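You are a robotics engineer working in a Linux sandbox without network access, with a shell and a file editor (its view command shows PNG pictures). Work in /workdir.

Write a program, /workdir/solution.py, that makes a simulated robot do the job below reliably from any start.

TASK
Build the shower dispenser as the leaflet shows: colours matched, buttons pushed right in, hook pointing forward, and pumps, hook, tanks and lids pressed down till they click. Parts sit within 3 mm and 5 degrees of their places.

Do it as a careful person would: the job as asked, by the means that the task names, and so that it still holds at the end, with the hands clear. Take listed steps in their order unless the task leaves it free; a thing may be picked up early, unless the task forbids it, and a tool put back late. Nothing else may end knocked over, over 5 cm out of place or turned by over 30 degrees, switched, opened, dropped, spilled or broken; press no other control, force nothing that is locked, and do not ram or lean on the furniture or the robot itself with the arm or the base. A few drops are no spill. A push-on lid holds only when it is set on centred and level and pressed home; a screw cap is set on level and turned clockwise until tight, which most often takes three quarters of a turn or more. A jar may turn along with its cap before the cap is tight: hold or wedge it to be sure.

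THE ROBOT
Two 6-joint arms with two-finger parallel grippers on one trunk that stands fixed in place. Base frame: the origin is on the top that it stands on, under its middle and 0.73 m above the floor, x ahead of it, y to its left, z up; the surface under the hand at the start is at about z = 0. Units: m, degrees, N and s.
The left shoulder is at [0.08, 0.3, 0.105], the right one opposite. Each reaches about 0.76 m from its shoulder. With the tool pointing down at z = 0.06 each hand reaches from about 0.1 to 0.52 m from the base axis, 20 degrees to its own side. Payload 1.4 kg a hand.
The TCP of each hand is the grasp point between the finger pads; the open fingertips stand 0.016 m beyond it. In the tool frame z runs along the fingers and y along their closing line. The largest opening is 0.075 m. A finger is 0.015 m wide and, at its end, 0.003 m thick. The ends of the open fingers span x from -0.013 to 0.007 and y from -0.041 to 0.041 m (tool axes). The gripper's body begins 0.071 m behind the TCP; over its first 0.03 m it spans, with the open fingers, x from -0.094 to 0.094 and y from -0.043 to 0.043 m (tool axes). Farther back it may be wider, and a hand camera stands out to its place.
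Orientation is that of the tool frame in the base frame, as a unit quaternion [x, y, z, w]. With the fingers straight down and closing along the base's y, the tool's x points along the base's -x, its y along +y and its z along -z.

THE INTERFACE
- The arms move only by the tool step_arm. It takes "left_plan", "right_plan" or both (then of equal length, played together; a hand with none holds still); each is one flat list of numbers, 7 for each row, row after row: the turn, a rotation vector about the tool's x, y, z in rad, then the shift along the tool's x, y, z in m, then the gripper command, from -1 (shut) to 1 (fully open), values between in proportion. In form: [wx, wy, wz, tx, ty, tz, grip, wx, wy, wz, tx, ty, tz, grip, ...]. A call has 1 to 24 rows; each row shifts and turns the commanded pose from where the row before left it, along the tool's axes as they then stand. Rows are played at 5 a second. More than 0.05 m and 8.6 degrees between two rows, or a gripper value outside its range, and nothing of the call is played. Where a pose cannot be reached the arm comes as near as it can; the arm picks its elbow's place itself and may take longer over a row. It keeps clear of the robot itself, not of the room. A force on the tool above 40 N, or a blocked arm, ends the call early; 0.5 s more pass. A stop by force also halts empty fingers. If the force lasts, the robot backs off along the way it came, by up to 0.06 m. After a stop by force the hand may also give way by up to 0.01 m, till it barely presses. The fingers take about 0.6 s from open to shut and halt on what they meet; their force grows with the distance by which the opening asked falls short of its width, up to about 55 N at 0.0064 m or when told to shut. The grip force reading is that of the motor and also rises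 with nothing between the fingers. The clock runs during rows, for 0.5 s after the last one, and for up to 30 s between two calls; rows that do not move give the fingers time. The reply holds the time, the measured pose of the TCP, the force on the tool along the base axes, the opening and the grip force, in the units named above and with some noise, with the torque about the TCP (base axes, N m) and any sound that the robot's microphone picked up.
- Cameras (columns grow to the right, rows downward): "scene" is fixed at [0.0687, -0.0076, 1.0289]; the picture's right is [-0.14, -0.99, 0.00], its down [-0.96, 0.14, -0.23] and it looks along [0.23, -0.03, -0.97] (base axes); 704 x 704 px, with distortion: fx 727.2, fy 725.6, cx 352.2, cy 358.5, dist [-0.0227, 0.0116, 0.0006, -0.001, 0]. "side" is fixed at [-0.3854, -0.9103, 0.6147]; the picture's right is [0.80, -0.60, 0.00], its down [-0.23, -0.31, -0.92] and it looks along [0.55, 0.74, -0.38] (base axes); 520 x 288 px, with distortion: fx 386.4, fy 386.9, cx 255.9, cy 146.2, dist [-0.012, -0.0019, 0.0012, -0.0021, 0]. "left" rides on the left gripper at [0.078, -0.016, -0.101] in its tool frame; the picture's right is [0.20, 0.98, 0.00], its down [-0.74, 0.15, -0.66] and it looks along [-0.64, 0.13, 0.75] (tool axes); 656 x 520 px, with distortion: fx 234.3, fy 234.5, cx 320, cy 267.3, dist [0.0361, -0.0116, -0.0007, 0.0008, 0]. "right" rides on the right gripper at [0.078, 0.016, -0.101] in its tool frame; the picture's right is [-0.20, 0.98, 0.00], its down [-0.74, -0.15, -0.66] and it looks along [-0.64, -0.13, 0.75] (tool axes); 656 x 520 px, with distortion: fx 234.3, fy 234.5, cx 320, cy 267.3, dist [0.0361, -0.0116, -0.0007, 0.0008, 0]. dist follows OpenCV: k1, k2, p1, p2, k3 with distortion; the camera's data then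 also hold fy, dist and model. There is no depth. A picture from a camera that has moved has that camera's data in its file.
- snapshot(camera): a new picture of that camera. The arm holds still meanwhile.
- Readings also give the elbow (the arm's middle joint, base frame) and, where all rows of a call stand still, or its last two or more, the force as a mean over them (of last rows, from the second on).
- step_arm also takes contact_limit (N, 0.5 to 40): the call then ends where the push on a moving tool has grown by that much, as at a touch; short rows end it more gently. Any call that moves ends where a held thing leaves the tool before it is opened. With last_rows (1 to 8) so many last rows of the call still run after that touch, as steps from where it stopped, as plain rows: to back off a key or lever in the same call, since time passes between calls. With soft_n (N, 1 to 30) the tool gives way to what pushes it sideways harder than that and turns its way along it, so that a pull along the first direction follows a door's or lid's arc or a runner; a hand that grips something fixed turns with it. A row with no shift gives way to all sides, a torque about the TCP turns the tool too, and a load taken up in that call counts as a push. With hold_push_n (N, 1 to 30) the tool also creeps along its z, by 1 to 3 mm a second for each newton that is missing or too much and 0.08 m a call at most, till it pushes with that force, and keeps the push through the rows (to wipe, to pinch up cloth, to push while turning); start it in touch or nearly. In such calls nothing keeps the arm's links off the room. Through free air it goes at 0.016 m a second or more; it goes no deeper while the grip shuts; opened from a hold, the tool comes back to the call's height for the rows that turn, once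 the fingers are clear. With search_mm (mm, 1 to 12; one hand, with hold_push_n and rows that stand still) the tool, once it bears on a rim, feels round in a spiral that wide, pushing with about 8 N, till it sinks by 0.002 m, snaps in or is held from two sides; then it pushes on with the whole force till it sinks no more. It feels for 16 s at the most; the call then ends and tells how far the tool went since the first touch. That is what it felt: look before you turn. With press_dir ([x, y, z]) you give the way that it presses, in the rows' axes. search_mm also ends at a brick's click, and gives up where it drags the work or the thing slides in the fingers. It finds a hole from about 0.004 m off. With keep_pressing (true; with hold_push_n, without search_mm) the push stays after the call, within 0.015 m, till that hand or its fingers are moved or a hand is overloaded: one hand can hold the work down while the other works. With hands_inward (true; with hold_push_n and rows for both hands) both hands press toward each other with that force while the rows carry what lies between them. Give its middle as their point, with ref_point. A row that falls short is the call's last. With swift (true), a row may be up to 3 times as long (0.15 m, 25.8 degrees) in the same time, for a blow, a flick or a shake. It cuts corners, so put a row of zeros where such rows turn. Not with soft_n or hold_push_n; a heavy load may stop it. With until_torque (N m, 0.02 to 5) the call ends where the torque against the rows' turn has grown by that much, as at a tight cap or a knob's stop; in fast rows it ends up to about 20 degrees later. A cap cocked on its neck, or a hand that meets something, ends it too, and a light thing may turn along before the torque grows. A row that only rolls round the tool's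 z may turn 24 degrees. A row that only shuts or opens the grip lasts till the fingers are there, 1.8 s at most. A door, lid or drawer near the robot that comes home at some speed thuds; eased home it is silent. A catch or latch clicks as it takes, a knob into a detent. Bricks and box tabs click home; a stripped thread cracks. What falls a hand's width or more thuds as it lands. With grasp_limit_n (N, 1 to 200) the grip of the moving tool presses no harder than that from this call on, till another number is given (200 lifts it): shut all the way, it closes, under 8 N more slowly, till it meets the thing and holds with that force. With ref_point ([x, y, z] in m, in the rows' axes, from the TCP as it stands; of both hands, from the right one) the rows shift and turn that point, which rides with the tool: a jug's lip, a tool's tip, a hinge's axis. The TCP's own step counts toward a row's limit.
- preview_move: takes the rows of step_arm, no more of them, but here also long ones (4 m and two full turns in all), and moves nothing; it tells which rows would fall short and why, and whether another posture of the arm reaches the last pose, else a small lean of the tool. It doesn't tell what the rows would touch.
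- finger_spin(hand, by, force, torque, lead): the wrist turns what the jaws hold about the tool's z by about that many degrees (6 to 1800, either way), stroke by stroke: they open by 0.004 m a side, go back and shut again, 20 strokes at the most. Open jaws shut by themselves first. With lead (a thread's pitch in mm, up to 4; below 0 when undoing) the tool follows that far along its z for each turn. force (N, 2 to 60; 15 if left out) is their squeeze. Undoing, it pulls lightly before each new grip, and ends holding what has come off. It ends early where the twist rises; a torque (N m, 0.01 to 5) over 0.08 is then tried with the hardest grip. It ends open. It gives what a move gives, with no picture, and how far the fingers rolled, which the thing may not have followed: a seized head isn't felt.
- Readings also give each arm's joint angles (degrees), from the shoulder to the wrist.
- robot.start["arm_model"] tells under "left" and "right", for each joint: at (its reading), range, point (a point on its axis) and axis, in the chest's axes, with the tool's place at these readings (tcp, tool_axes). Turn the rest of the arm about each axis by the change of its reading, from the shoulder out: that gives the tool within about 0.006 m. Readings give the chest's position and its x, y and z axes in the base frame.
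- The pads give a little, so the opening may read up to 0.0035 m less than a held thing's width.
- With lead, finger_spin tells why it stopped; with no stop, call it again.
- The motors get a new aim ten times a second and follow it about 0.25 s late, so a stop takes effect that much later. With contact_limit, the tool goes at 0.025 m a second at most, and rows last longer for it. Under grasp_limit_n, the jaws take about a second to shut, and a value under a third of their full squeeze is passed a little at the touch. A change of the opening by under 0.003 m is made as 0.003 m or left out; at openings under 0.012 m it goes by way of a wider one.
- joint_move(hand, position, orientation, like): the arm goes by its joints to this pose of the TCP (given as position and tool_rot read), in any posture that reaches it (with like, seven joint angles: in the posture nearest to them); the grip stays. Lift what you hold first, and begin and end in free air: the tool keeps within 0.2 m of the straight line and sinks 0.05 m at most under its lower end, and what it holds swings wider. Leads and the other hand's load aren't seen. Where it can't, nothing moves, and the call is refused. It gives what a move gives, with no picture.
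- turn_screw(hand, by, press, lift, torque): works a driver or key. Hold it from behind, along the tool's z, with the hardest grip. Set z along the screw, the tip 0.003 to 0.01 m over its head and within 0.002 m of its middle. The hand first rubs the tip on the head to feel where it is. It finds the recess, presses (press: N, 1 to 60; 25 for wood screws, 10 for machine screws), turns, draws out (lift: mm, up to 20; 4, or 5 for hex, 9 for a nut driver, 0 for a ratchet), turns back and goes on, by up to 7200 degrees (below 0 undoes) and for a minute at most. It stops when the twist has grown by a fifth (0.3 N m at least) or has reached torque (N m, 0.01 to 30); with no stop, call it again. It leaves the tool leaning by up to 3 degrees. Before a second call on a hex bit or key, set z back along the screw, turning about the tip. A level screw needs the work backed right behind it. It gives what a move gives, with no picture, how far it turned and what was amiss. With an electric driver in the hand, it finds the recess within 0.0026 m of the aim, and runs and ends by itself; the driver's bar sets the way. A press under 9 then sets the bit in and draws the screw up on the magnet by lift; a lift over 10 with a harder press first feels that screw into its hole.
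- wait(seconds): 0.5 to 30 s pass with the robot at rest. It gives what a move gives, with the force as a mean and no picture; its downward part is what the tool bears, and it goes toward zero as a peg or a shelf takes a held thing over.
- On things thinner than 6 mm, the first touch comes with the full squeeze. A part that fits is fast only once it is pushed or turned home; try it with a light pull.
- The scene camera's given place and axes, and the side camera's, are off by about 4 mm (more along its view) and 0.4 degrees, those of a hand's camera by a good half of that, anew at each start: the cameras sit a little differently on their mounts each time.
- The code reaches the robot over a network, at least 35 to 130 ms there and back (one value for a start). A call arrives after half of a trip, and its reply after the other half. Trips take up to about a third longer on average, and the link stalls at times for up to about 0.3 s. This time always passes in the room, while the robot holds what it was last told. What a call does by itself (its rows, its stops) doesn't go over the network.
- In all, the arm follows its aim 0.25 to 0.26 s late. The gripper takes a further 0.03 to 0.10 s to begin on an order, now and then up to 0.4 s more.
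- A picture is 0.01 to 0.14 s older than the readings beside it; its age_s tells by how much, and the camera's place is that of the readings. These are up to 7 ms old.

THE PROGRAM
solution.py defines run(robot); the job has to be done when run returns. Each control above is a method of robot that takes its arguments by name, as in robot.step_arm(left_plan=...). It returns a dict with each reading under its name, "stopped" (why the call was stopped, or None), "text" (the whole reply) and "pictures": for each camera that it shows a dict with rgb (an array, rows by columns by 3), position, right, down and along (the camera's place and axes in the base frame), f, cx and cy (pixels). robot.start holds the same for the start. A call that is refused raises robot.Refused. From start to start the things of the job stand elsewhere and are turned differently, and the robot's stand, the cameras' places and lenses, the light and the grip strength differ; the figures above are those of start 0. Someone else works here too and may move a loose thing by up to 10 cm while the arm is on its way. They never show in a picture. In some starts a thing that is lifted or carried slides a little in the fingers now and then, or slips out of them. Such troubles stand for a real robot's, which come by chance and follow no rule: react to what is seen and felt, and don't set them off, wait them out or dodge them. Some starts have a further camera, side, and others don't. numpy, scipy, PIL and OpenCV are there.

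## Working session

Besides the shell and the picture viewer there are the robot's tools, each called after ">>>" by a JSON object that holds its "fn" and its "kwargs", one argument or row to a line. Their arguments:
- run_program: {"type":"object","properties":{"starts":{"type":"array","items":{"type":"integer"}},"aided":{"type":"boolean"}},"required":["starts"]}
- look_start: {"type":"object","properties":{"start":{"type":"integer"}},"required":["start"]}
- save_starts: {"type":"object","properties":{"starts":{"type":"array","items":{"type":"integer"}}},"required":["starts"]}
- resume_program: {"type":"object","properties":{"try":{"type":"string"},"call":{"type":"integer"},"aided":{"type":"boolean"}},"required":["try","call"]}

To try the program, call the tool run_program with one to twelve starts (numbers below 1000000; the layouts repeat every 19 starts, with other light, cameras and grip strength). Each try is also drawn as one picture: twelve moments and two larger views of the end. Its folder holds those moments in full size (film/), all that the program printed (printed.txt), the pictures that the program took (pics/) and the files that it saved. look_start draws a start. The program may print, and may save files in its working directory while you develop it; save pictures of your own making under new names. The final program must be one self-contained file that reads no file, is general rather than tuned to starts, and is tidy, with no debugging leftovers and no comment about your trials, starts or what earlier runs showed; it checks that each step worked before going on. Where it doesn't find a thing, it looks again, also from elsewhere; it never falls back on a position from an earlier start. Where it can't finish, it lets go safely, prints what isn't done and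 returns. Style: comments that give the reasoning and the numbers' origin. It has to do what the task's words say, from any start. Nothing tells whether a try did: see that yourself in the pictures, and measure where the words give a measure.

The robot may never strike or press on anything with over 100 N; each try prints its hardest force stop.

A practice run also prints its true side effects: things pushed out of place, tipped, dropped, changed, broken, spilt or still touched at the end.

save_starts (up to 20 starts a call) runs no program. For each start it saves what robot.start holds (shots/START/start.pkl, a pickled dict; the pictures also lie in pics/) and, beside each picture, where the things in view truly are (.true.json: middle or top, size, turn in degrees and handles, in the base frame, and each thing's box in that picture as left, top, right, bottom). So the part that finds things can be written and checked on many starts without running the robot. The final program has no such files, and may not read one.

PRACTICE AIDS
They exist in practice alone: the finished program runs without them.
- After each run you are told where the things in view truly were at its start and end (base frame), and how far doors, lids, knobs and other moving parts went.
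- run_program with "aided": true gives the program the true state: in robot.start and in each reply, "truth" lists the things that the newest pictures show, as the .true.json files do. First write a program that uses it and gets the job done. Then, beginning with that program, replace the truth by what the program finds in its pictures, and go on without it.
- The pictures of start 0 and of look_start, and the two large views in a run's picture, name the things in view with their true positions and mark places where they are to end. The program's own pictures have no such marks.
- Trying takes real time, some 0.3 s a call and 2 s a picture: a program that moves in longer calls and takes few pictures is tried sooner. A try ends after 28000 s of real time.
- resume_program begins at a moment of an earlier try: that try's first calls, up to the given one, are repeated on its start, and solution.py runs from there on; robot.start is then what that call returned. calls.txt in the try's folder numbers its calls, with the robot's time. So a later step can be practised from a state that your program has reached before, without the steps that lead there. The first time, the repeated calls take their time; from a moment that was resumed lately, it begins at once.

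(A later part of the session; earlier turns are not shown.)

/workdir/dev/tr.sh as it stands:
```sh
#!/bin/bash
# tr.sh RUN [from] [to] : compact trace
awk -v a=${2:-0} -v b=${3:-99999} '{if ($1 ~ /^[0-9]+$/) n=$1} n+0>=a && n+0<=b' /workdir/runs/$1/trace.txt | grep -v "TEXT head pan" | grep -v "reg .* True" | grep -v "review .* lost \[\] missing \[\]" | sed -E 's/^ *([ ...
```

View /workdir/runs/030_start1135/film.png

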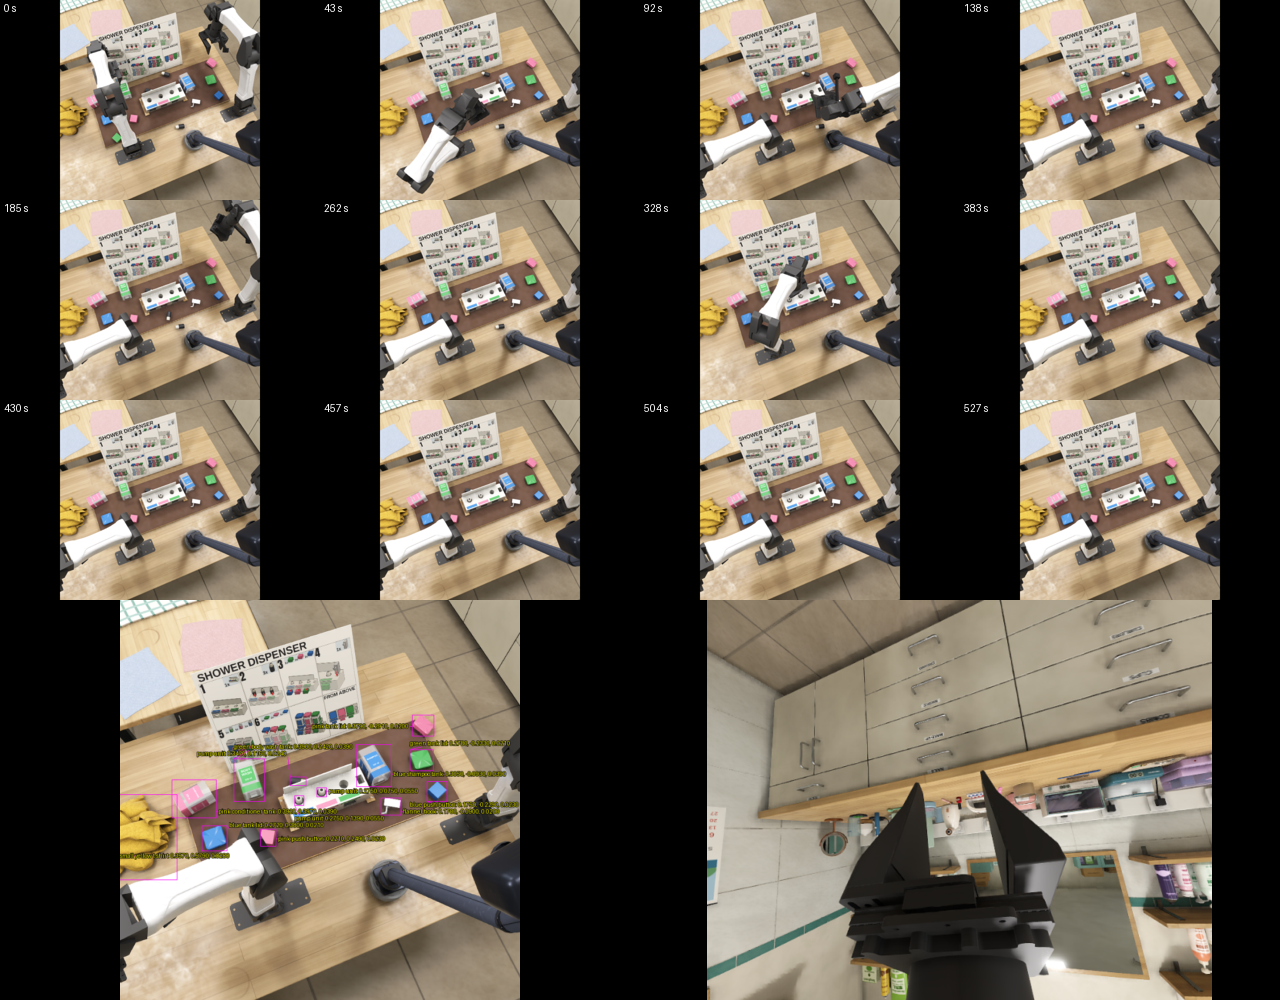

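```bash
cd /workdir/runs; cut -c1-200 030_start1135/trace.txt | sed -n 125,175p; cat ../src/f_bench.py
```

```text
 129  335.1   review False lost ['green button'] missing [] 0.5s
 129  335.1  pick pump [400. 476.  12.] up[-1. -0. -0.] cost inf left lean 90 w24 0.9s true [74. 54. 24.] tilt 90 yaw 150.0, est-true [325.5 421.7 -12.2]
 129  335.1  look_at [400. 476.  12.]
 129  335.1 ADVANCE ['pump']
 130  335.1   review False lost ['green button'] missing [] 0.5s
 130  335.1  pick pump [400. 476.  12.] up[-1. -0. -0.] cost inf left lean 90 w24 0.8s true [74. 54. 24.] tilt 90 yaw 150.0, est-true [325.5 421.7 -12.2]
 130  335.1  unblock pump inf
 130  335.1  pick pump [400. 476.  12.] up[-1. -0. -0.] cost inf left lean 90 w24 0.9s true [74. 54. 24.] tilt 90 yaw 150.0, est-true [325.5 421.7 -12.2]
 130  335.1  pick pump [400. 476.  12.] up[-1. -0. -0.] cost inf left lean 90 w24 0.9s true [74. 54. 24.] tilt 90 yaw 150.0, est-true [325.5 421.7 -12.2]
 130  335.1 SHOVE pump [400. 476.  12.] up[-1. -0. -0.] left [-56.57  56.57   0.  ]
 133  351.1 TROUBLE the left arm is held up 
 133  351.1 ADVANCE ['pump']
 136  360.1   review False lost ['green button'] missing [] 0.4s
 136  360.1  pick pump [400. 476.  12.] up[-1. -0. -0.] cost inf left lean 90 w24 0.8s true [74. 54. 24.] tilt 90 yaw 150.0, est-true [325.5 421.7 -12.2]
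 136  360.1  look_at [400. 476.  12.]
 136  360.1 ADVANCE ['pump']
 137  360.1   review False lost ['green button'] missing [] 0.5s
 137  360.1  pick pump [400. 476.  12.] up[-1. -0. -0.] cost inf left lean 90 w24 0.8s true [74. 54. 24.] tilt 90 yaw 150.0, est-true [325.5 421.7 -12.2]
 137  360.1  unblock pump inf
 137  360.1  pick pump [400. 476.  12.] up[-1. -0. -0.] cost inf left lean 90 w24 0.8s true [74. 54. 24.] tilt 90 yaw 150.0, est-true [325.5 421.7 -12.2]
 137  360.1  pick pump [400. 476.  12.] up[-1. -0. -0.] cost inf left lean 90 w24 0.8s true [74. 54. 24.] tilt 90 yaw 150.0, est-true [325.5 421.7 -12.2]
 137  360.1 SHOVE pump [400. 476.  12.] up[-1. -0. -0.] left [-10.35 -38.64   0.  ]
 140  374.6 TROUBLE the left arm is held up 
 140  374.6 ADVANCE ['pump']
 143  382.6   review False lost ['green button'] missing [] 0.5s
 143  382.6  pick pump [400. 476.  12.] up[-1. -0. -0.] cost inf left lean 90 w24 0.9s true [74. 54. 24.] tilt 90 yaw 150.0, est-true [325.5 421.7 -12.2]
 143  382.6  look_at [400. 476.  12.]
 143  382.6 ADVANCE ['pump']
 144  382.6   review False lost ['green button'] missing [] 0.4s
 144  382.6  pick pump [400. 476.  12.] up[-1. -0. -0.] cost inf left lean 90 w24 0.8s true [74. 54. 24.] tilt 90 yaw 150.0, est-true [325.5 421.7 -12.2]
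 144  382.6  unblock pump inf
 144  382.6  pick pump [400. 476.  12.] up[-1. -0. -0.] cost inf left lean 90 w24 0.9s true [74. 54. 24.] tilt 90 yaw 150.0, est-true [325.5 421.7 -12.2]
 144  382.6  pick pump [400. 476.  12.] up[-1. -0. -0.] cost inf left lean 90 w24 0.9s true [74. 54. 24.] tilt 90 yaw 150.0, est-true [325.5 421.7 -12.2]
 144  382.6 SHOVE pump [400. 476.  12.] up[-1. -0. -0.] left [-56.57  56.57   0.  ]
 147  398.5 TROUBLE the left arm is held up 
 147  398.5 ADVANCE ['pump']
 150  407.5   review False lost ['green button'] missing [] 0.4s
 150  407.5  pick pump [400. 476.  12.] up[-1. -0. -0.] cost inf left lean 90 w24 0.8s true [74. 54. 24.] tilt 90 yaw 150.0, est-true [325.5 421.7 -12.2]
 150  407.5  look_at [400. 476.  12.]
 150  407.5 ADVANCE ['pump']
 151  407.5   review False lost ['green button'] missing [] 0.4s
 151  407.5  pick pump [400. 476.  12.] up[-1. -0. -0.] cost inf left lean 90 w24 0.8s true [74. 54. 24.] tilt 90 yaw 150.0, est-true [325.5 421.7 -12.2]
 151  407.5  unblock pump inf
 151  407.5  pick pump [400. 476.  12.] up[-1. -0. -0.] cost inf left lean 90 w24 0.8s true [74. 54. 24.] tilt 90 yaw 150.0, est-true [325.5 421.7 -12.2]
 151  407.5  pick pump [400. 476.  12.] up[-1. -0. -0.] cost inf left lean 90 w24 0.8s true [74. 54. 24.] tilt 90 yaw 150.0, est-true [325.5 421.7 -12.2]
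 151  407.5 SHOVE pump [400. 476.  12.] up[-1. -0. -0.] left [-10.35 -38.64   0.  ]
 154  421.9 TROUBLE the left arm is held up 
 154  421.9 ADVANCE ['pump']
 157  429.9   review False lost ['green button'] missing [] 0.5s
 157  429.9  pick pump [400. 476.  12.] up[-1. -0. -0.] cost inf left lean 90 w24 0.8s true [74. 54. 24.] tilt 90 yaw 150.0, est-true [325.5 421.7 -12.2]
 157  429.9  look_at [400. 476.  12.]


# --------------------------------------------------------------------------
# The bench: where everything is, as far as the pictures have shown it.
# --------------------------------------------------------------------------

BODY, BOARD_EDGE, LEAFLET = body_shape(), board_shape(), leaflet_shape()
LEAFLET_LEAN = about(Y, 30 * DEG)
BOARD = ([-136, -347, 0], [144, 373, BOARD_TOP])
# The scene camera's pole, which leans back from its foot, and the arms' feet and columns.
POLE = [box([-50, -50, 0], [50, 50, 45]), box([-40, -40, 0], [40, 40, 110]),
        box([-30, -30, 0], [30, 30, 700], shift(0.08 * Z) @ about(Y, -25 * DEG))]
STANDS = [box([x0, 300 * side - wide, 0], [x1, 300 * side + wide, z]) for side in (1, -1)
          for x0, x1, wide, z in ((18, 102, 112, 52), (22, 98, 38, 100))]
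LEVEL = spread([0.3, 0.3, 4], [3, 3, 0.3])  # how unsure a part is that lies flat,
TIPPED = spread([7, 7, 4], [3, 3, 4])       # and one that may lean on something
FOUND = 0.42                                # true fits score 0.5 to 0.9, false ones under 0.35
FAINT = 0.28                                # enough, in glare or blur, where a part is expected


def box_corners(pose, half):
    return carry(pose, block(-half, half))


class Bench:
    def __init__(self):
        self.board = self.body = None  # the same frame, as long as the body stands level in its jig
        self.leaflet, self.clutter = None, []
        self.ghosts = []  # kinds and places that a close look has shown to be empty
        self.parts = [Part(PUMP) for _ in COLOURS] + [Part(HOOK)] + [
            Part(kind, colour) for kind in (BUTTON, TANK, LID) for colour in COLOURS]

    # ----- What is where

    def of(self, kind):
        return [part for part in self.parts if part.kind is kind]

    def others(self, *without):
        return [part for part in self.parts if part.pose is not None and part not in without]

    def ground(self):
        return [box([-500, -900, -50], [900, 900, 0]), box(*BOARD, self.board)]

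    def fixtures(self):
        body = [box([FRONT, -111, 0], [40.5, 111, DECK], self.body),
                box([36.5, -85, 0], [40.5, 107, PLATE_TOP], self.body)]
        jig = [box([-52, y, 0], [53, y + 34, JIG_TOP], self.board) for y in (88, -122)]
        if self.leaflet is None:  # then all that is behind the board is kept clear
            leaflet = box([0, -400, 0], [150, 400, 304], self.board @ shift(0.16 * X) @ LEAFLET_LEAN)
        else:
            leaflet = box([-5, -210, 0], [150, 210, 304], self.leaflet)
        return body + jig + [leaflet] + POLE + STANDS + self.clutter

    def obstacles(self, *without):
        """Every box, the table and the board first."""
        return self.ground() + self.fixtures() + [one for part in self.others(*without)
                                                  for one in part.boxes()]

    def suspected(self):
        """The boxes that lost parts would fill if they had ended in their seats after all."""
        return [(seat @ pose, half) for part in self.parts if part.handled and part.pose is None and not part.held
                for seat in self.seats(part) for pose, half in part.kind.boxes]

    def solids(self, *without):
        """What may hide a part."""
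        return placed(BODY, self.body) + [one for part in self.others(*without)
                                          for one in placed(part.shape, part.pose)]

    def height(self, points):
        """Of the ground under these points."""
        local = carry(inverse(self.board), np.atleast_2d(points))[:, :2] / MM
        return ((local > BOARD[0][:2]) & (local < BOARD[1][:2])).all(1) * BOARD_TOP * MM

    def seats(self, part):
        """The free places where this part belongs."""
        for tank in self.of(TANK):  # a lid misses its tank if their headings differ by 3 degrees
            if part.kind is LID and tank.colour == part.colour and tank.home:
                return [tank.pose @ shift(LID.seat - TANK.seat)]
        columns = [BAY[part.colour]] if part.colour else BAY.values() if part.kind is PUMP else [0]
        seats = [self.body @ shift(part.kind.seat + y * MM * Y) for y in columns]
        taken = [other.seat for other in self.parts if other.seat is not None and other is not part]
        return [seat for seat in seats if not any(np.allclose(seat, one) for one in taken)]

    def uppermost(self):
        """The parts in seats that no other one sits on."""
        seated = [part for part in self.parts if part.seat is not None]
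        steps = [[(inverse(part.seat) @ other.seat)[:3, 3] for other in seated] for part in seated]
        return [part for part, row in zip(seated, steps) if not any(z > MM > np.hypot(x, y) for x, y, z in row)]

    # ----- Finding things

    def find_body(self, view):
        """Its pink stripe is tried on every pink patch of about that size."""
        stripe, fits = np.array([-29.5, BAY["pink"], DECK]) * MM, []
        shape = BODY.joined([(BOARD_EDGE, np.eye(4))])
        for points, area in view.blobs("pink", stripe[2], np.ones(view.size[::-1], np.uint8)):
            if 200 < area / MM ** 2 < 1200:
                poses = shift(points.mean(0)) @ turns(120) @ shift(-stripe)
                fits += [fit([view], shape, pose, spread([0.1, 0.1, 2], [4, 4, 3]))
                         for pose in sweep(view, shape, poses, (6 * MM, 6 * MM))[:1]]
        best = max(fits, key=lambda one: one.score, default=None)
        if best is not None and best.score > FOUND:
            heading = np.arctan2(best.pose[1, 0], best.pose[0, 0])
            self.board = self.body = shift(best.pose[:3, 3] * [1, 1, 0]) @ about(Z, heading)
        return self.body is not None

    def built(self, *more):
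        """The body as one shape with the parts that are home in it, and the solids of the others."""
        home = [part for part in self.parts if part.home]
        members = [(part.shape, part.pose) for part in home] + list(more)
        return (BODY.joined((shape, inverse(self.body) @ pose) for shape, pose in members),
                [one for part in self.others(*home) for one in placed(part.shape, part.pose)])

    def locate(self, view, sigma, frame):
        """Correct a view's pose by what is built and by the board."""
        shape, rest = self.built((BOARD_EDGE, self.board))
        return fit([view], shape, self.body, sigma, frame, rest)

    def follow_body(self, view):
        """A knock may leave the light body up on its jig's lip, with one side or all, till it drops back."""
        shape, rest = self.built()
        best = level = fit([view], shape, self.board, spread(0.3, 1), solids=rest)
        deck, foot, lip = shift(DECK * MM * Z), shift(BOARD_TOP * MM * Z), JIG_TOP - BOARD_TOP
        # Within the jig, its play and the camera's errors make 1.6 mm at most.
        if apart(level.pose @ deck, self.board @ deck)[0] > 1.9 * MM or level.score < FOUND:
            perches = [shift(lip * MM * Z)] + [shift(lip * MM / 2 * Z) @ about(axis, way * lip / span)
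                                               for axis, span in ((Y, 81), (X, 222)) for way in (1, -1)]
            best = max((fit([view], shape, start, spread([0.5, 1, 1.5], [4, 4, 0.5]), start @ foot, rest)
                        for start in [self.body, *self.board @ foot @ perches @ inverse(foot)]),
                       key=lambda one: one.merit)
        self.debug = level, best  #DEV
        pose = best.pose if best.score > FOUND and best.merit > 1.04 * level.merit else self.board
        for part in self.parts:
            if part.seat is not None:
                part.seat, part.pose = pose @ inverse(self.body) @ [part.seat, part.pose]
        self.body = pose

    def find_surroundings(self, view):
        """The leaflet, somewhere behind the board, and the cloth beside it."""
        poses = self.board @ shift(0.18 * X) @ about(Z, np.arange(-24, 25, 2) * DEG) @ LEAFLET_LEAN
        fits = [fit([view], LEAFLET, pose, spread([0.1, 0.5, 1.5], [5, 5, 0.3]), solids=self.solids())
                for pose in sweep(view, LEAFLET, poses, (0.06, 0.18), self.solids())[:2]]
        best = max(fits, key=lambda one: one.score, default=None)
        if best is not None and best.score > 0.3:
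            self.leaflet = best.pose
        for points, area in view.blobs("yellow", 0.025, self.work_area(view)):
            if area > 0.06 ** 2:
                middle, size, angle = cv2.minAreaRect(points[:, :2].astype(np.float32))
                # Its ragged, soft fringe may be brushed; the heap is up to 7 cm high.
                self.clutter.append((shift([*middle, 0.03]) @ about(Z, angle * DEG),
                                     np.r_[np.multiply(size, 0.4), 0.03]))

    def work_area(self, view):
        middle = self.board[1, 3]
        return view.outline(block([0.03, middle - 0.62, 0], [0.68, middle + 0.62, 0.001]))

    def unexplained(self, view):
        """The pixels of the work area that no known thing covers."""
        known = [box_corners(*one) for one in self.fixtures()[:2] + STANDS]
        known += [part.corners() for part in self.others()]
        if self.leaflet is not None:
            known.append(carry(self.leaflet, LEAFLET.corners))
        covered = np.max([view.outline(corners) for corners in known], 0)
        return self.work_area(view) & (1 - cv2.dilate(covered, np.ones((3, 3), np.uint8)))

    def lay(self, view, part, pose):
        """Move a pose along the line of sight until the part just touches the ground."""
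        ray = pose[:3, 3] - view.pose[:3, 3]
        points = carry(pose, np.vstack([part.shape.points, part.shape.corners]))
        return shift(ray * (self.height(points) - points[:, 2]).max() / min(ray[2], -0.03)) @ pose

    def level(self, view, part, guess):
        """The pose nearest to a guess in which a part lies flat, along the line of sight."""
        up = guess[:3, :3] @ part.kind.nearest_rest(guess)[0]
        righting = spin(unit(np.cross(up, Z)) * np.arccos(min(up[2], 1)))
        flat = shift(guess[:3, 3]) @ righting @ rigid(guess[:3, :3])
        ray, lowest = flat[:3, 3] - view.pose[:3, 3], carry(flat, part.shape.corners)[:, 2].min()
        # It lies on the ground under its middle, unless it would then reach well into the board.
        for ground in (self.height(flat[:3, 3])[0], BOARD_TOP * MM):
            pose = shift(ray * (ground - lowest) / min(ray[2], -0.03)) @ flat
            if self.height(carry(pose, 0.75 * part.shape.corners)).max() <= ground:
                break
        return pose

    def over_edge(self, part, pose):
        """The way off the board, if a part may have tipped over its edge: for that its
        middle must be outside and a corner inside, give or take 7 mm."""
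        points = carry(inverse(self.board) @ pose, np.vstack([np.zeros(3), part.shape.corners]))
        beyond = (points[:, None, :2] / MM - np.array(BOARD)[:, :2]) * [[-1], [1]]
        if beyond[0].max() > -7 and beyond.max((1, 2)).min() < 7:
            return self.board[:3, :3] @ [-X, -Y, X, Y][beyond[0].argmax()]

    def may_lean(self, part, pose):
        balls = part.kind.balls
        touching = box_gaps(carry(pose, balls[:, :3]), balls[:, 3], self.obstacles(part)[2:]).min() < 0
        return touching or self.over_edge(part, pose) is not None

    def on_body(self, view, part, guess, sigma):
        """Fit a part on the white body, where chrome has no look of its own."""
        view = copy.copy(view)
        view.blind = np.maximum(view.blind, part.shape.chrome)
        return fit([view], part.shape, guess, sigma, solids=self.solids(part))

    def refit(self, view, part, guess):
        """Fit a loose part near a guess: lying flat, unless leaning explains it better."""
        if carry(guess, part.shape.corners)[:, 2].min() > (DECK - 20) * MM:
            return self.on_body(view, part, guess, spread(3, 2))
        solids, level = self.solids(part), self.level(view, part, guess)
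        flat = fit([view], part.shape, level, LEVEL, solids=solids)
        if part.kind in (PUMP, HOOK, TANK):  # most of their edges fit just as well the wrong way round
            support = [view.support(part.shape, flat.pose @ flip, solids) for flip in FLIPS]
            if max(support) > support[0] + 4:
                flip = FLIPS[np.argmax(support)]
                guess, level = guess @ flip, flat.pose @ flip
                flat = fit([view], part.shape, level, LEVEL, solids=solids)
        if not self.may_lean(part, flat.pose):
            return flat
        starts, outward = [guess], self.over_edge(part, flat.pose)
        if outward is not None:
            tilts = about(np.cross(Z, outward), np.array([10, 20, 30]) * DEG)
            starts += [self.lay(view, part, shift(flat.pose[:3, 3]) @ tilt @ rigid(flat.pose[:3, :3]))
                       for tilt in tilts]
        rough = (fit([view], part.shape, start, TIPPED, solids=solids) for start in starts)
        tipped = max((fit([view], part.shape, self.lay(view, part, one.pose), spread(2, [1.5, 1.5, 0.7]), solids=solids)
                      for one in rough), key=lambda one: one.merit)
        # A part across the board's edge is as likely to lean as not, and one that leant will still do so.
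        lead = -0.03 if apart(level, guess)[1] > 6 * DEG else 0.12 if outward is None else 0.03
        return tipped if tipped.score > flat.score + lead else flat

    def mistrust(self, part, pose):
        """What is taken off a fit's score for an odd rest, and where such a part was sought in vain."""
        ghosts = sum(name == part.kind.name and length(place - pose[:3, 3]) < 0.02 for name, place in self.ghosts)
        return 0.15 * ghosts + np.interp(part.kind.nearest_rest(pose)[1], (0, 0.1, 6), (0, 0.05, 0.1))

    def in_seat(self, view, part, seat):
        """The best fit of a part anywhere along its way into a seat, or toppled in it."""
        kind = part.kind
        fits = [self.on_body(view, part, seat @ shift(-kind.way * proud), spread(1.5, 0.6 + 3 * abs(kind.way)))
                for proud in np.arange(0, kind.travel, 5 * MM)]
        if kind is HOOK:
            fits += [one for one in [self.on_body(view, part, seat @ TOPPLED, spread(1.5, 1))] if one.score > 0.38]
        return max(fits, key=lambda one: one.merit)

    def on_top(self, view, part):
        """Look for a part that may have fallen onto the deck or onto the tanks."""
        kind, solids, fits = part.kind, self.solids(part), []
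        tanks = [tank.corners()[:, 2].max() for tank in self.of(TANK) if tank.seat is not None]
        known = [(BODY, self.body)] + [(other.shape, other.pose) for other in self.others(part)]
        for level in [DECK * MM] + tanks[:1]:
            for rest, period, _ in kind.rests:
                poses = self.body @ shift(level * Z) @ kind.lying(rest, period, 10)
                for pose in sweep(view, part.shape, poses, (0.04, 0.11))[:2]:
                    found = fit([view], part.shape, pose, spread([5, 5, 4], [3, 3, 2]), solids=solids)
                    # Edges that it would hide, and that are seen all the same, speak against it.
                    hidden = sum(view.support(*one, []) - view.support(*one, placed(part.shape, found.pose))
                                 for one in known)
                    found.score -= self.mistrust(part, found.pose) + max(hidden, 0) / max(found.count, 1)
                    fits.append(found)
        best = max(fits, key=lambda one: one.merit, default=None)
        self.debug = best  #DEV
        if best is not None and best.score > FOUND + 0.05 and best.merit > 8:
            part.pose = best.pose

    def candidates(self, view, part, allowed):
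        """Fits of a part to the unexplained patches of its colour, likeliest first."""
        kind, solids, fits = part.kind, self.solids(part), []
        face = np.prod(np.sort(2 * kind.half)[1:])
        if not part.colour:  # the arms have black and grey pieces too
            allowed = allowed & (1 - view.foreign)
        # Pale wood is nearly grey, so grey must be beyond doubt. A standing pump shows little black.
        looks = [(part.colour, 0.5)] if part.colour else [("grey", 0.75)] + [("black", 0.5)] * (kind is PUMP)
        for points, area in (blob for look, least in looks
                             for blob in view.blobs(look, BOARD_TOP * MM + kind.half.min(), allowed, least)):
            if not 0.08 < area / face < 6:
                continue
            span = np.minimum(np.ptp(points[:, :2], axis=0) / 3 + kind.half.max() / 2, 0.055)
            under = self.height(points.mean(0))[0]
            for rest, period, _ in (one for one in kind.rests if one[2] < 1 or part.handled):
                poses = kind.lying(rest, period, 10)
                spot = view.at_height(view.project(points.mean(0)), under + poses[0, 2, 3])[0]
                for pose in sweep(view, part.shape, shift([*spot[:2], under]) @ poses, span, solids)[:2]:
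                    found = fit([view], part.shape, pose, LEVEL, solids=solids)
                    found.score -= self.mistrust(part, found.pose)
                    fits.append(found)
        return sorted(fits, key=lambda one: -one.merit)

    def find_parts(self, view):
        """Look for the parts that have no place. Large ones go first and hide their pixels."""
        tried = {}
        for part in sorted(self.parts, key=lambda part: -np.ptp(part.kind.corners, axis=0).prod()):
            if part.pose is not None or part.held:
                continue
            allowed = self.unexplained(view)
            if part.name not in tried:
                tried[part.name] = self.candidates(view, part, allowed)
            fits = [one for one in tried[part.name] if one.count > 12
                    and sample(allowed, view.project(one.pose[None, None, :3, 3])).all()]
            fits = [self.refit(view, part, one.pose) for one in fits[:3] if one.merit >= 0.7 * fits[0].merit]
            for one in fits:
                one.score -= self.mistrust(part, one.pose)
            best = max(fits, key=lambda one: one.merit, default=None)
            if best is not None and best.score > FOUND and best.merit > 8:
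                part.pose = best.pose
            part.debug = [round(one.score, 2) for one in fits]  #DEV

    def review(self, view, close):
        """Check the loose parts in plain sight. Returns those that are nowhere in this view."""
        doubtful = []
        for part in [part for part in self.others() if part.seat is None]:
            sight = view.sees(carry(part.pose, part.shape.points), self.solids(part)).mean()
            if sight < 0.6 or close and length(part.pose[:3, 3] - view.pose[:3, 3]) > 0.28:
                continue
            found = self.refit(view, part, part.pose)
            if close and part.kind is BUTTON:  # only from close by can its 38 mm be told from its 36 mm
                turned = self.refit(view, part, part.pose @ turns(4)[1])
                if turned.score > found.score + part.bias:
                    found = turned
                part.bias = max(part.bias, 0.08)
            if close and part.kind is LID and abs(found.pose[2, 2]) > 0.8:  # or which way up a lid is
                turned = self.refit(view, part, found.pose @ FLIPS[1])
                if turned.score > found.score + (-0.1 if found.pose[2, 2] < 0 else 0.13 if part.handled else 1):
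                    found = turned
            part.debug = found.score  #DEV
            if found.score > FAINT and (close or apart(found.pose, part.pose)[0] > 5 * MM):
                part.pose = found.pose
            # While a tank is missing, what passes for its button may be its label.
            suspect = part.kind is BUTTON and any(tank.colour == part.colour and tank.pose is None
                                                  and not tank.held for tank in self.of(TANK))
            if found.score < FOUND or suspect:
                doubtful.append((part, part.pose, found.score))
                part.pose = None
        self.find_parts(view)
        doubtful = [(part, pose, score) for part, pose, score in doubtful if part.pose is None]
        for part, pose, _ in doubtful:
            if box_gaps(pose[None, :3, 3], 0, self.obstacles()[2:]).min() > 0:  # not inside something else
                part.pose = pose
        return [part for part, _, score in doubtful if score <= FAINT or part.pose is None]
```

```bash
cd /workdir/runs; ../dev/tr.sh 030_start1133 0 700 | grep -v "glide\|settle\|fingers\|  hand\| hand \|bear\|gate\|sink\|^[0-9]* true" | cut -c1-170 | awk 'NR>8' | head -170
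```

```text
47 look_at [65 300 25]
50 review True lost [] missing ['pump']
50 look_at [65 -300 25]
54 review True lost [] missing ['pump']
54 look_at [-80 0 25]
58 review True lost [] missing ['pump']
58 look_at [-80 -150 25]
61 review True lost [] missing ['pump']
61 look_at [-80 150 25]
66 review True lost [] missing ['pump']
66 look_at [-80 -300 25]
68 look_at [-80 300 25]
68 ADVANCE ['pump', 'pump', 'pump']
69 review False lost [] missing ['pump']
70 review False lost [] missing ['pump']
70 look_at [65 -0 25]
73 review True lost [] missing ['pump']
73 look_at [65 -150 25]
75 review True lost [] missing ['pump']
75 look_at [65 150 25]
80 review True lost [] missing ['pump']
80 look_at [65 300 25]
83 review True lost [] missing ['pump']
83 look_at [65 -300 25]
87 review True lost [] missing ['pump']
87 look_at [-80 0 25]
89 review True lost [] missing ['pump']
89 look_at [-80 -150 25]
91 review True lost [] missing ['pump']
91 look_at [-80 150 25]
96 review True lost [] missing ['pump']
96 look_at [-80 -300 25]
98 look_at [-80 300 25]
98 pick pump [101 -94 24] up[-1 -0 0] cost 3.6 right lean 0 w24 true [100 -94 24] tilt 90 yaw -134.0, est-true [0.9 0.1 -0.2]
98 pick pump [45 185 24] up[-1 -0 0] cost 5.3 left lean 40 w24 true [44 185 24] tilt 90 yaw 107.0, est-true [0.6 -0.3 -0.1]
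98 pick pump [101 -94 24] up[-1 -0 0] cost 3.6 right lean 0 w24 true [100 -94 24] tilt 90 yaw -134.0, est-true [0.9 0.1 -0.2]
101 review True lost [] missing ['pump']
101 pick pump [100 -94 24] up[-1 0 0] cost 3.0 right lean 0 w24 true [100 -94 24] tilt 90 yaw -134.0, est-true [0.5 0.1 -0]
107 place stage [-100 0 24] up[-1 0 0] lean 0
114 pick pump [-100 0 24] up[-1 0 0] cost 1.6 left lean 50 w24 true [-101 1 24] tilt 90 yaw 60.0, est-true [1 -1 -0.2]
120 review True lost [] missing ['pump']
120 pick pump [-99 -0 24] up[-1 -0 0] cost 1.0 left lean 50 w24 true [-101 1 24] tilt 90 yaw 60.0, est-true [1.9 -1.1 0.2]
126 place SEAT10 [8 13 75] up[0 0 1] lean 40
139 ADVANCE ['pump', 'pump', 'pump']
139 push pump right cost 1.7 lean 10
144 measure 3.2 0.70/60 [1.06 0.35 -0.01 0.01 -0.60 3.20] true [6 13 56] tilt 0 yaw -156.0, est-true [1.5 -0.6 2.2]
149 TEXT heard: snap
151 HOME pump true [7 13 55] tilt 0 yaw -156.0, est-true [0.5 0 0]
151 ADVANCE ['pump', 'pump']
154 review False lost [] missing ['pump']
155 review False lost [] missing ['pump']
155 look_at [65 -0 25]
159 review True lost [] missing ['pump']
159 look_at [65 -150 25]
162 review True lost [] missing ['pump']
162 look_at [65 150 25]
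168 review True lost [] missing ['pump']
168 look_at [65 300 25]
171 review True lost [] missing ['pump']
171 look_at [65 -300 25]
176 review True lost [] missing ['pump']
176 look_at [-80 0 25]
178 review True lost [] missing ['pump']
178 look_at [-80 -150 25]
180 review True lost [] missing ['pump']
180 look_at [-80 150 25]
185 review True lost [] missing ['pump']
185 look_at [-80 -300 25]
187 look_at [-80 300 25]
187 pick pump [45 185 24] up[-1 0 -0] cost 5.3 left lean 40 w24 true [44 185 24] tilt 90 yaw 107.0, est-true [0.8 -0.2 -0.1]
187 pick pump [45 185 24] up[-1 0 -0] cost 5.3 left lean 40 w24 true [44 185 24] tilt 90 yaw 107.0, est-true [0.8 -0.2 -0.1]
190 review True lost [] missing ['pump']
190 pick pump [44 185 24] up[-1 -0 0] cost 4.5 left lean 40 w24 true [44 185 24] tilt 90 yaw 107.0, est-true [0.2 -0.4 0]
196 place stage [-100 100 24] up[-1 0 0] lean 39
203 pick pump [-100 100 24] up[-1 0 0] cost 1.7 right lean 50 w24 true [-102 101 24] tilt 90 yaw -30.0, est-true [2 -1 -0.2]
209 pick pump [-100 103 24] up[-1 -0 0] cost 1.0 right lean 50 w24 true [-102 101 24] tilt 90 yaw -30.0, est-true [1.8 1.8 0.3]
214 place SEAT10 [7 77 75] up[0 0 1] lean 40
227 ADVANCE ['pump', 'pump']
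227 push pump left cost 1.8 lean 15
232 measure 2.3 0.57/35 [-1.27 0.12 0.02 -0.32 0.46 2.30] true [7 77 56] tilt 0 yaw 149.0, est-true [0.2 0.5 1.3]
238 TEXT heard: snap
240 HOME pump true [7 77 55] tilt 0 yaw 148.0, est-true [0.5 0 0]
240 ADVANCE ['pump']
243 review False lost ['pump'] missing []
243 pick pump [5 227 24] up[-1 0 0] cost 3.1 left lean 40 w24 true [7 77 55] tilt 0 yaw 148.0, est-true [-2.1 149.8 -31.1]
243 pick pump [5 227 24] up[-1 0 0] cost 3.1 left lean 40 w24 true [7 77 55] tilt 0 yaw 148.0, est-true [-2.1 149.8 -31.1]
246 review True lost ['pump'] missing []
246 TROUBLE the pump is not where it was 
246 ADVANCE ['pump']
249 review False lost [] missing ['pump']
250 review False lost [] missing ['pump']
250 look_at [65 -0 25]
250 look_at [65 -150 25]
254 review True lost [] missing ['pump']
254 look_at [65 300 25]
260 review True lost [] missing ['pump']
260 look_at [65 150 25]
262 review True lost [] missing ['pump']
262 look_at [65 -300 25]
266 reg right False 0.01/38 x6 [0.16 0.14 0.06 0.17 -1.18 0.57]
266 review True lost [] missing ['pump']
266 look_at [-80 0 25]
268 review True lost [] missing ['pump']
268 look_at [-80 -150 25]
270 review True lost [] missing ['pump']
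270 look_at [-80 150 25]
275 review True lost [] missing ['pump']
275 look_at [-80 300 25]
277 look_at [-80 -300 25]
277 TROUBLE the pump is not to be found 
277 ADVANCE ['pump']
278 review False lost [] missing ['pump']
279 review False lost [] missing ['pump']
279 look_at [65 -0 25]
282 review True lost [] missing ['pump']
282 look_at [65 -150 25]
284 review True lost [] missing ['pump']
284 look_at [65 300 25]
288 review True lost [] missing ['pump']
288 look_at [65 150 25]
290 review True lost [] missing ['pump']
290 look_at [65 -300 25]
294 reg right False 0.08/39 x6 [0.21 0.01 -0.04 -0.08 -0.87 0.43]
294 review True lost [] missing ['pump']
294 look_at [-80 0 25]
296 review True lost [] missing ['pump']
296 look_at [-80 -150 25]
298 review True lost [] missing ['pump']
298 look_at [-80 150 25]
303 review True lost [] missing ['pump']
303 look_at [-80 -300 25]
305 look_at [-80 300 25]
305 TROUBLE the pump is not to be found 
305 ADVANCE ['pump']
306 review False lost [] missing ['pump']
307 review False lost [] missing ['pump']
307 look_at [65 -0 25]
307 look_at [65 -150 25]
310 review True lost [] missing ['pump']
310 look_at [65 300 25]
315 review True lost [] missing ['pump']
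315 look_at [65 150 25]
317 review True lost [] missing ['pump']
317 look_at [65 -300 25]
321 reg right False 0.06/42 x6 [0.21 0.10 -0.02 -0.25 -0.47 0.76]
321 review True lost [] missing ['pump']
321 look_at [-80 0 25]
324 review True lost [] missing ['pump']
324 look_at [-80 -150 25]
326 review True lost [] missing ['pump']
326 look_at [-80 150 25]
331 review True lost [] missing ['pump']
331 look_at [-80 -300 25]
333 look_at [-80 300 25]
333 TROUBLE the pump is not to be found 
333 ADVANCE ['pump']
334 review False lost [] missing ['pump']
335 review False lost [] missing ['pump']
335 look_at [65 -0 25]
338 review True lost [] missing ['pump']
338 look_at [65 -150 25]
340 review True lost [] missing ['pump']
340 look_at [65 300 25]
344 review True lost [] missing ['pump']
344 look_at [65 150 25]
347 review True lost [] missing ['pump']
347 look_at [65 -300 25]
352 review True lost [] missing ['pump']
352 look_at [-80 0 25]
354 review True lost [] missing ['pump']
```

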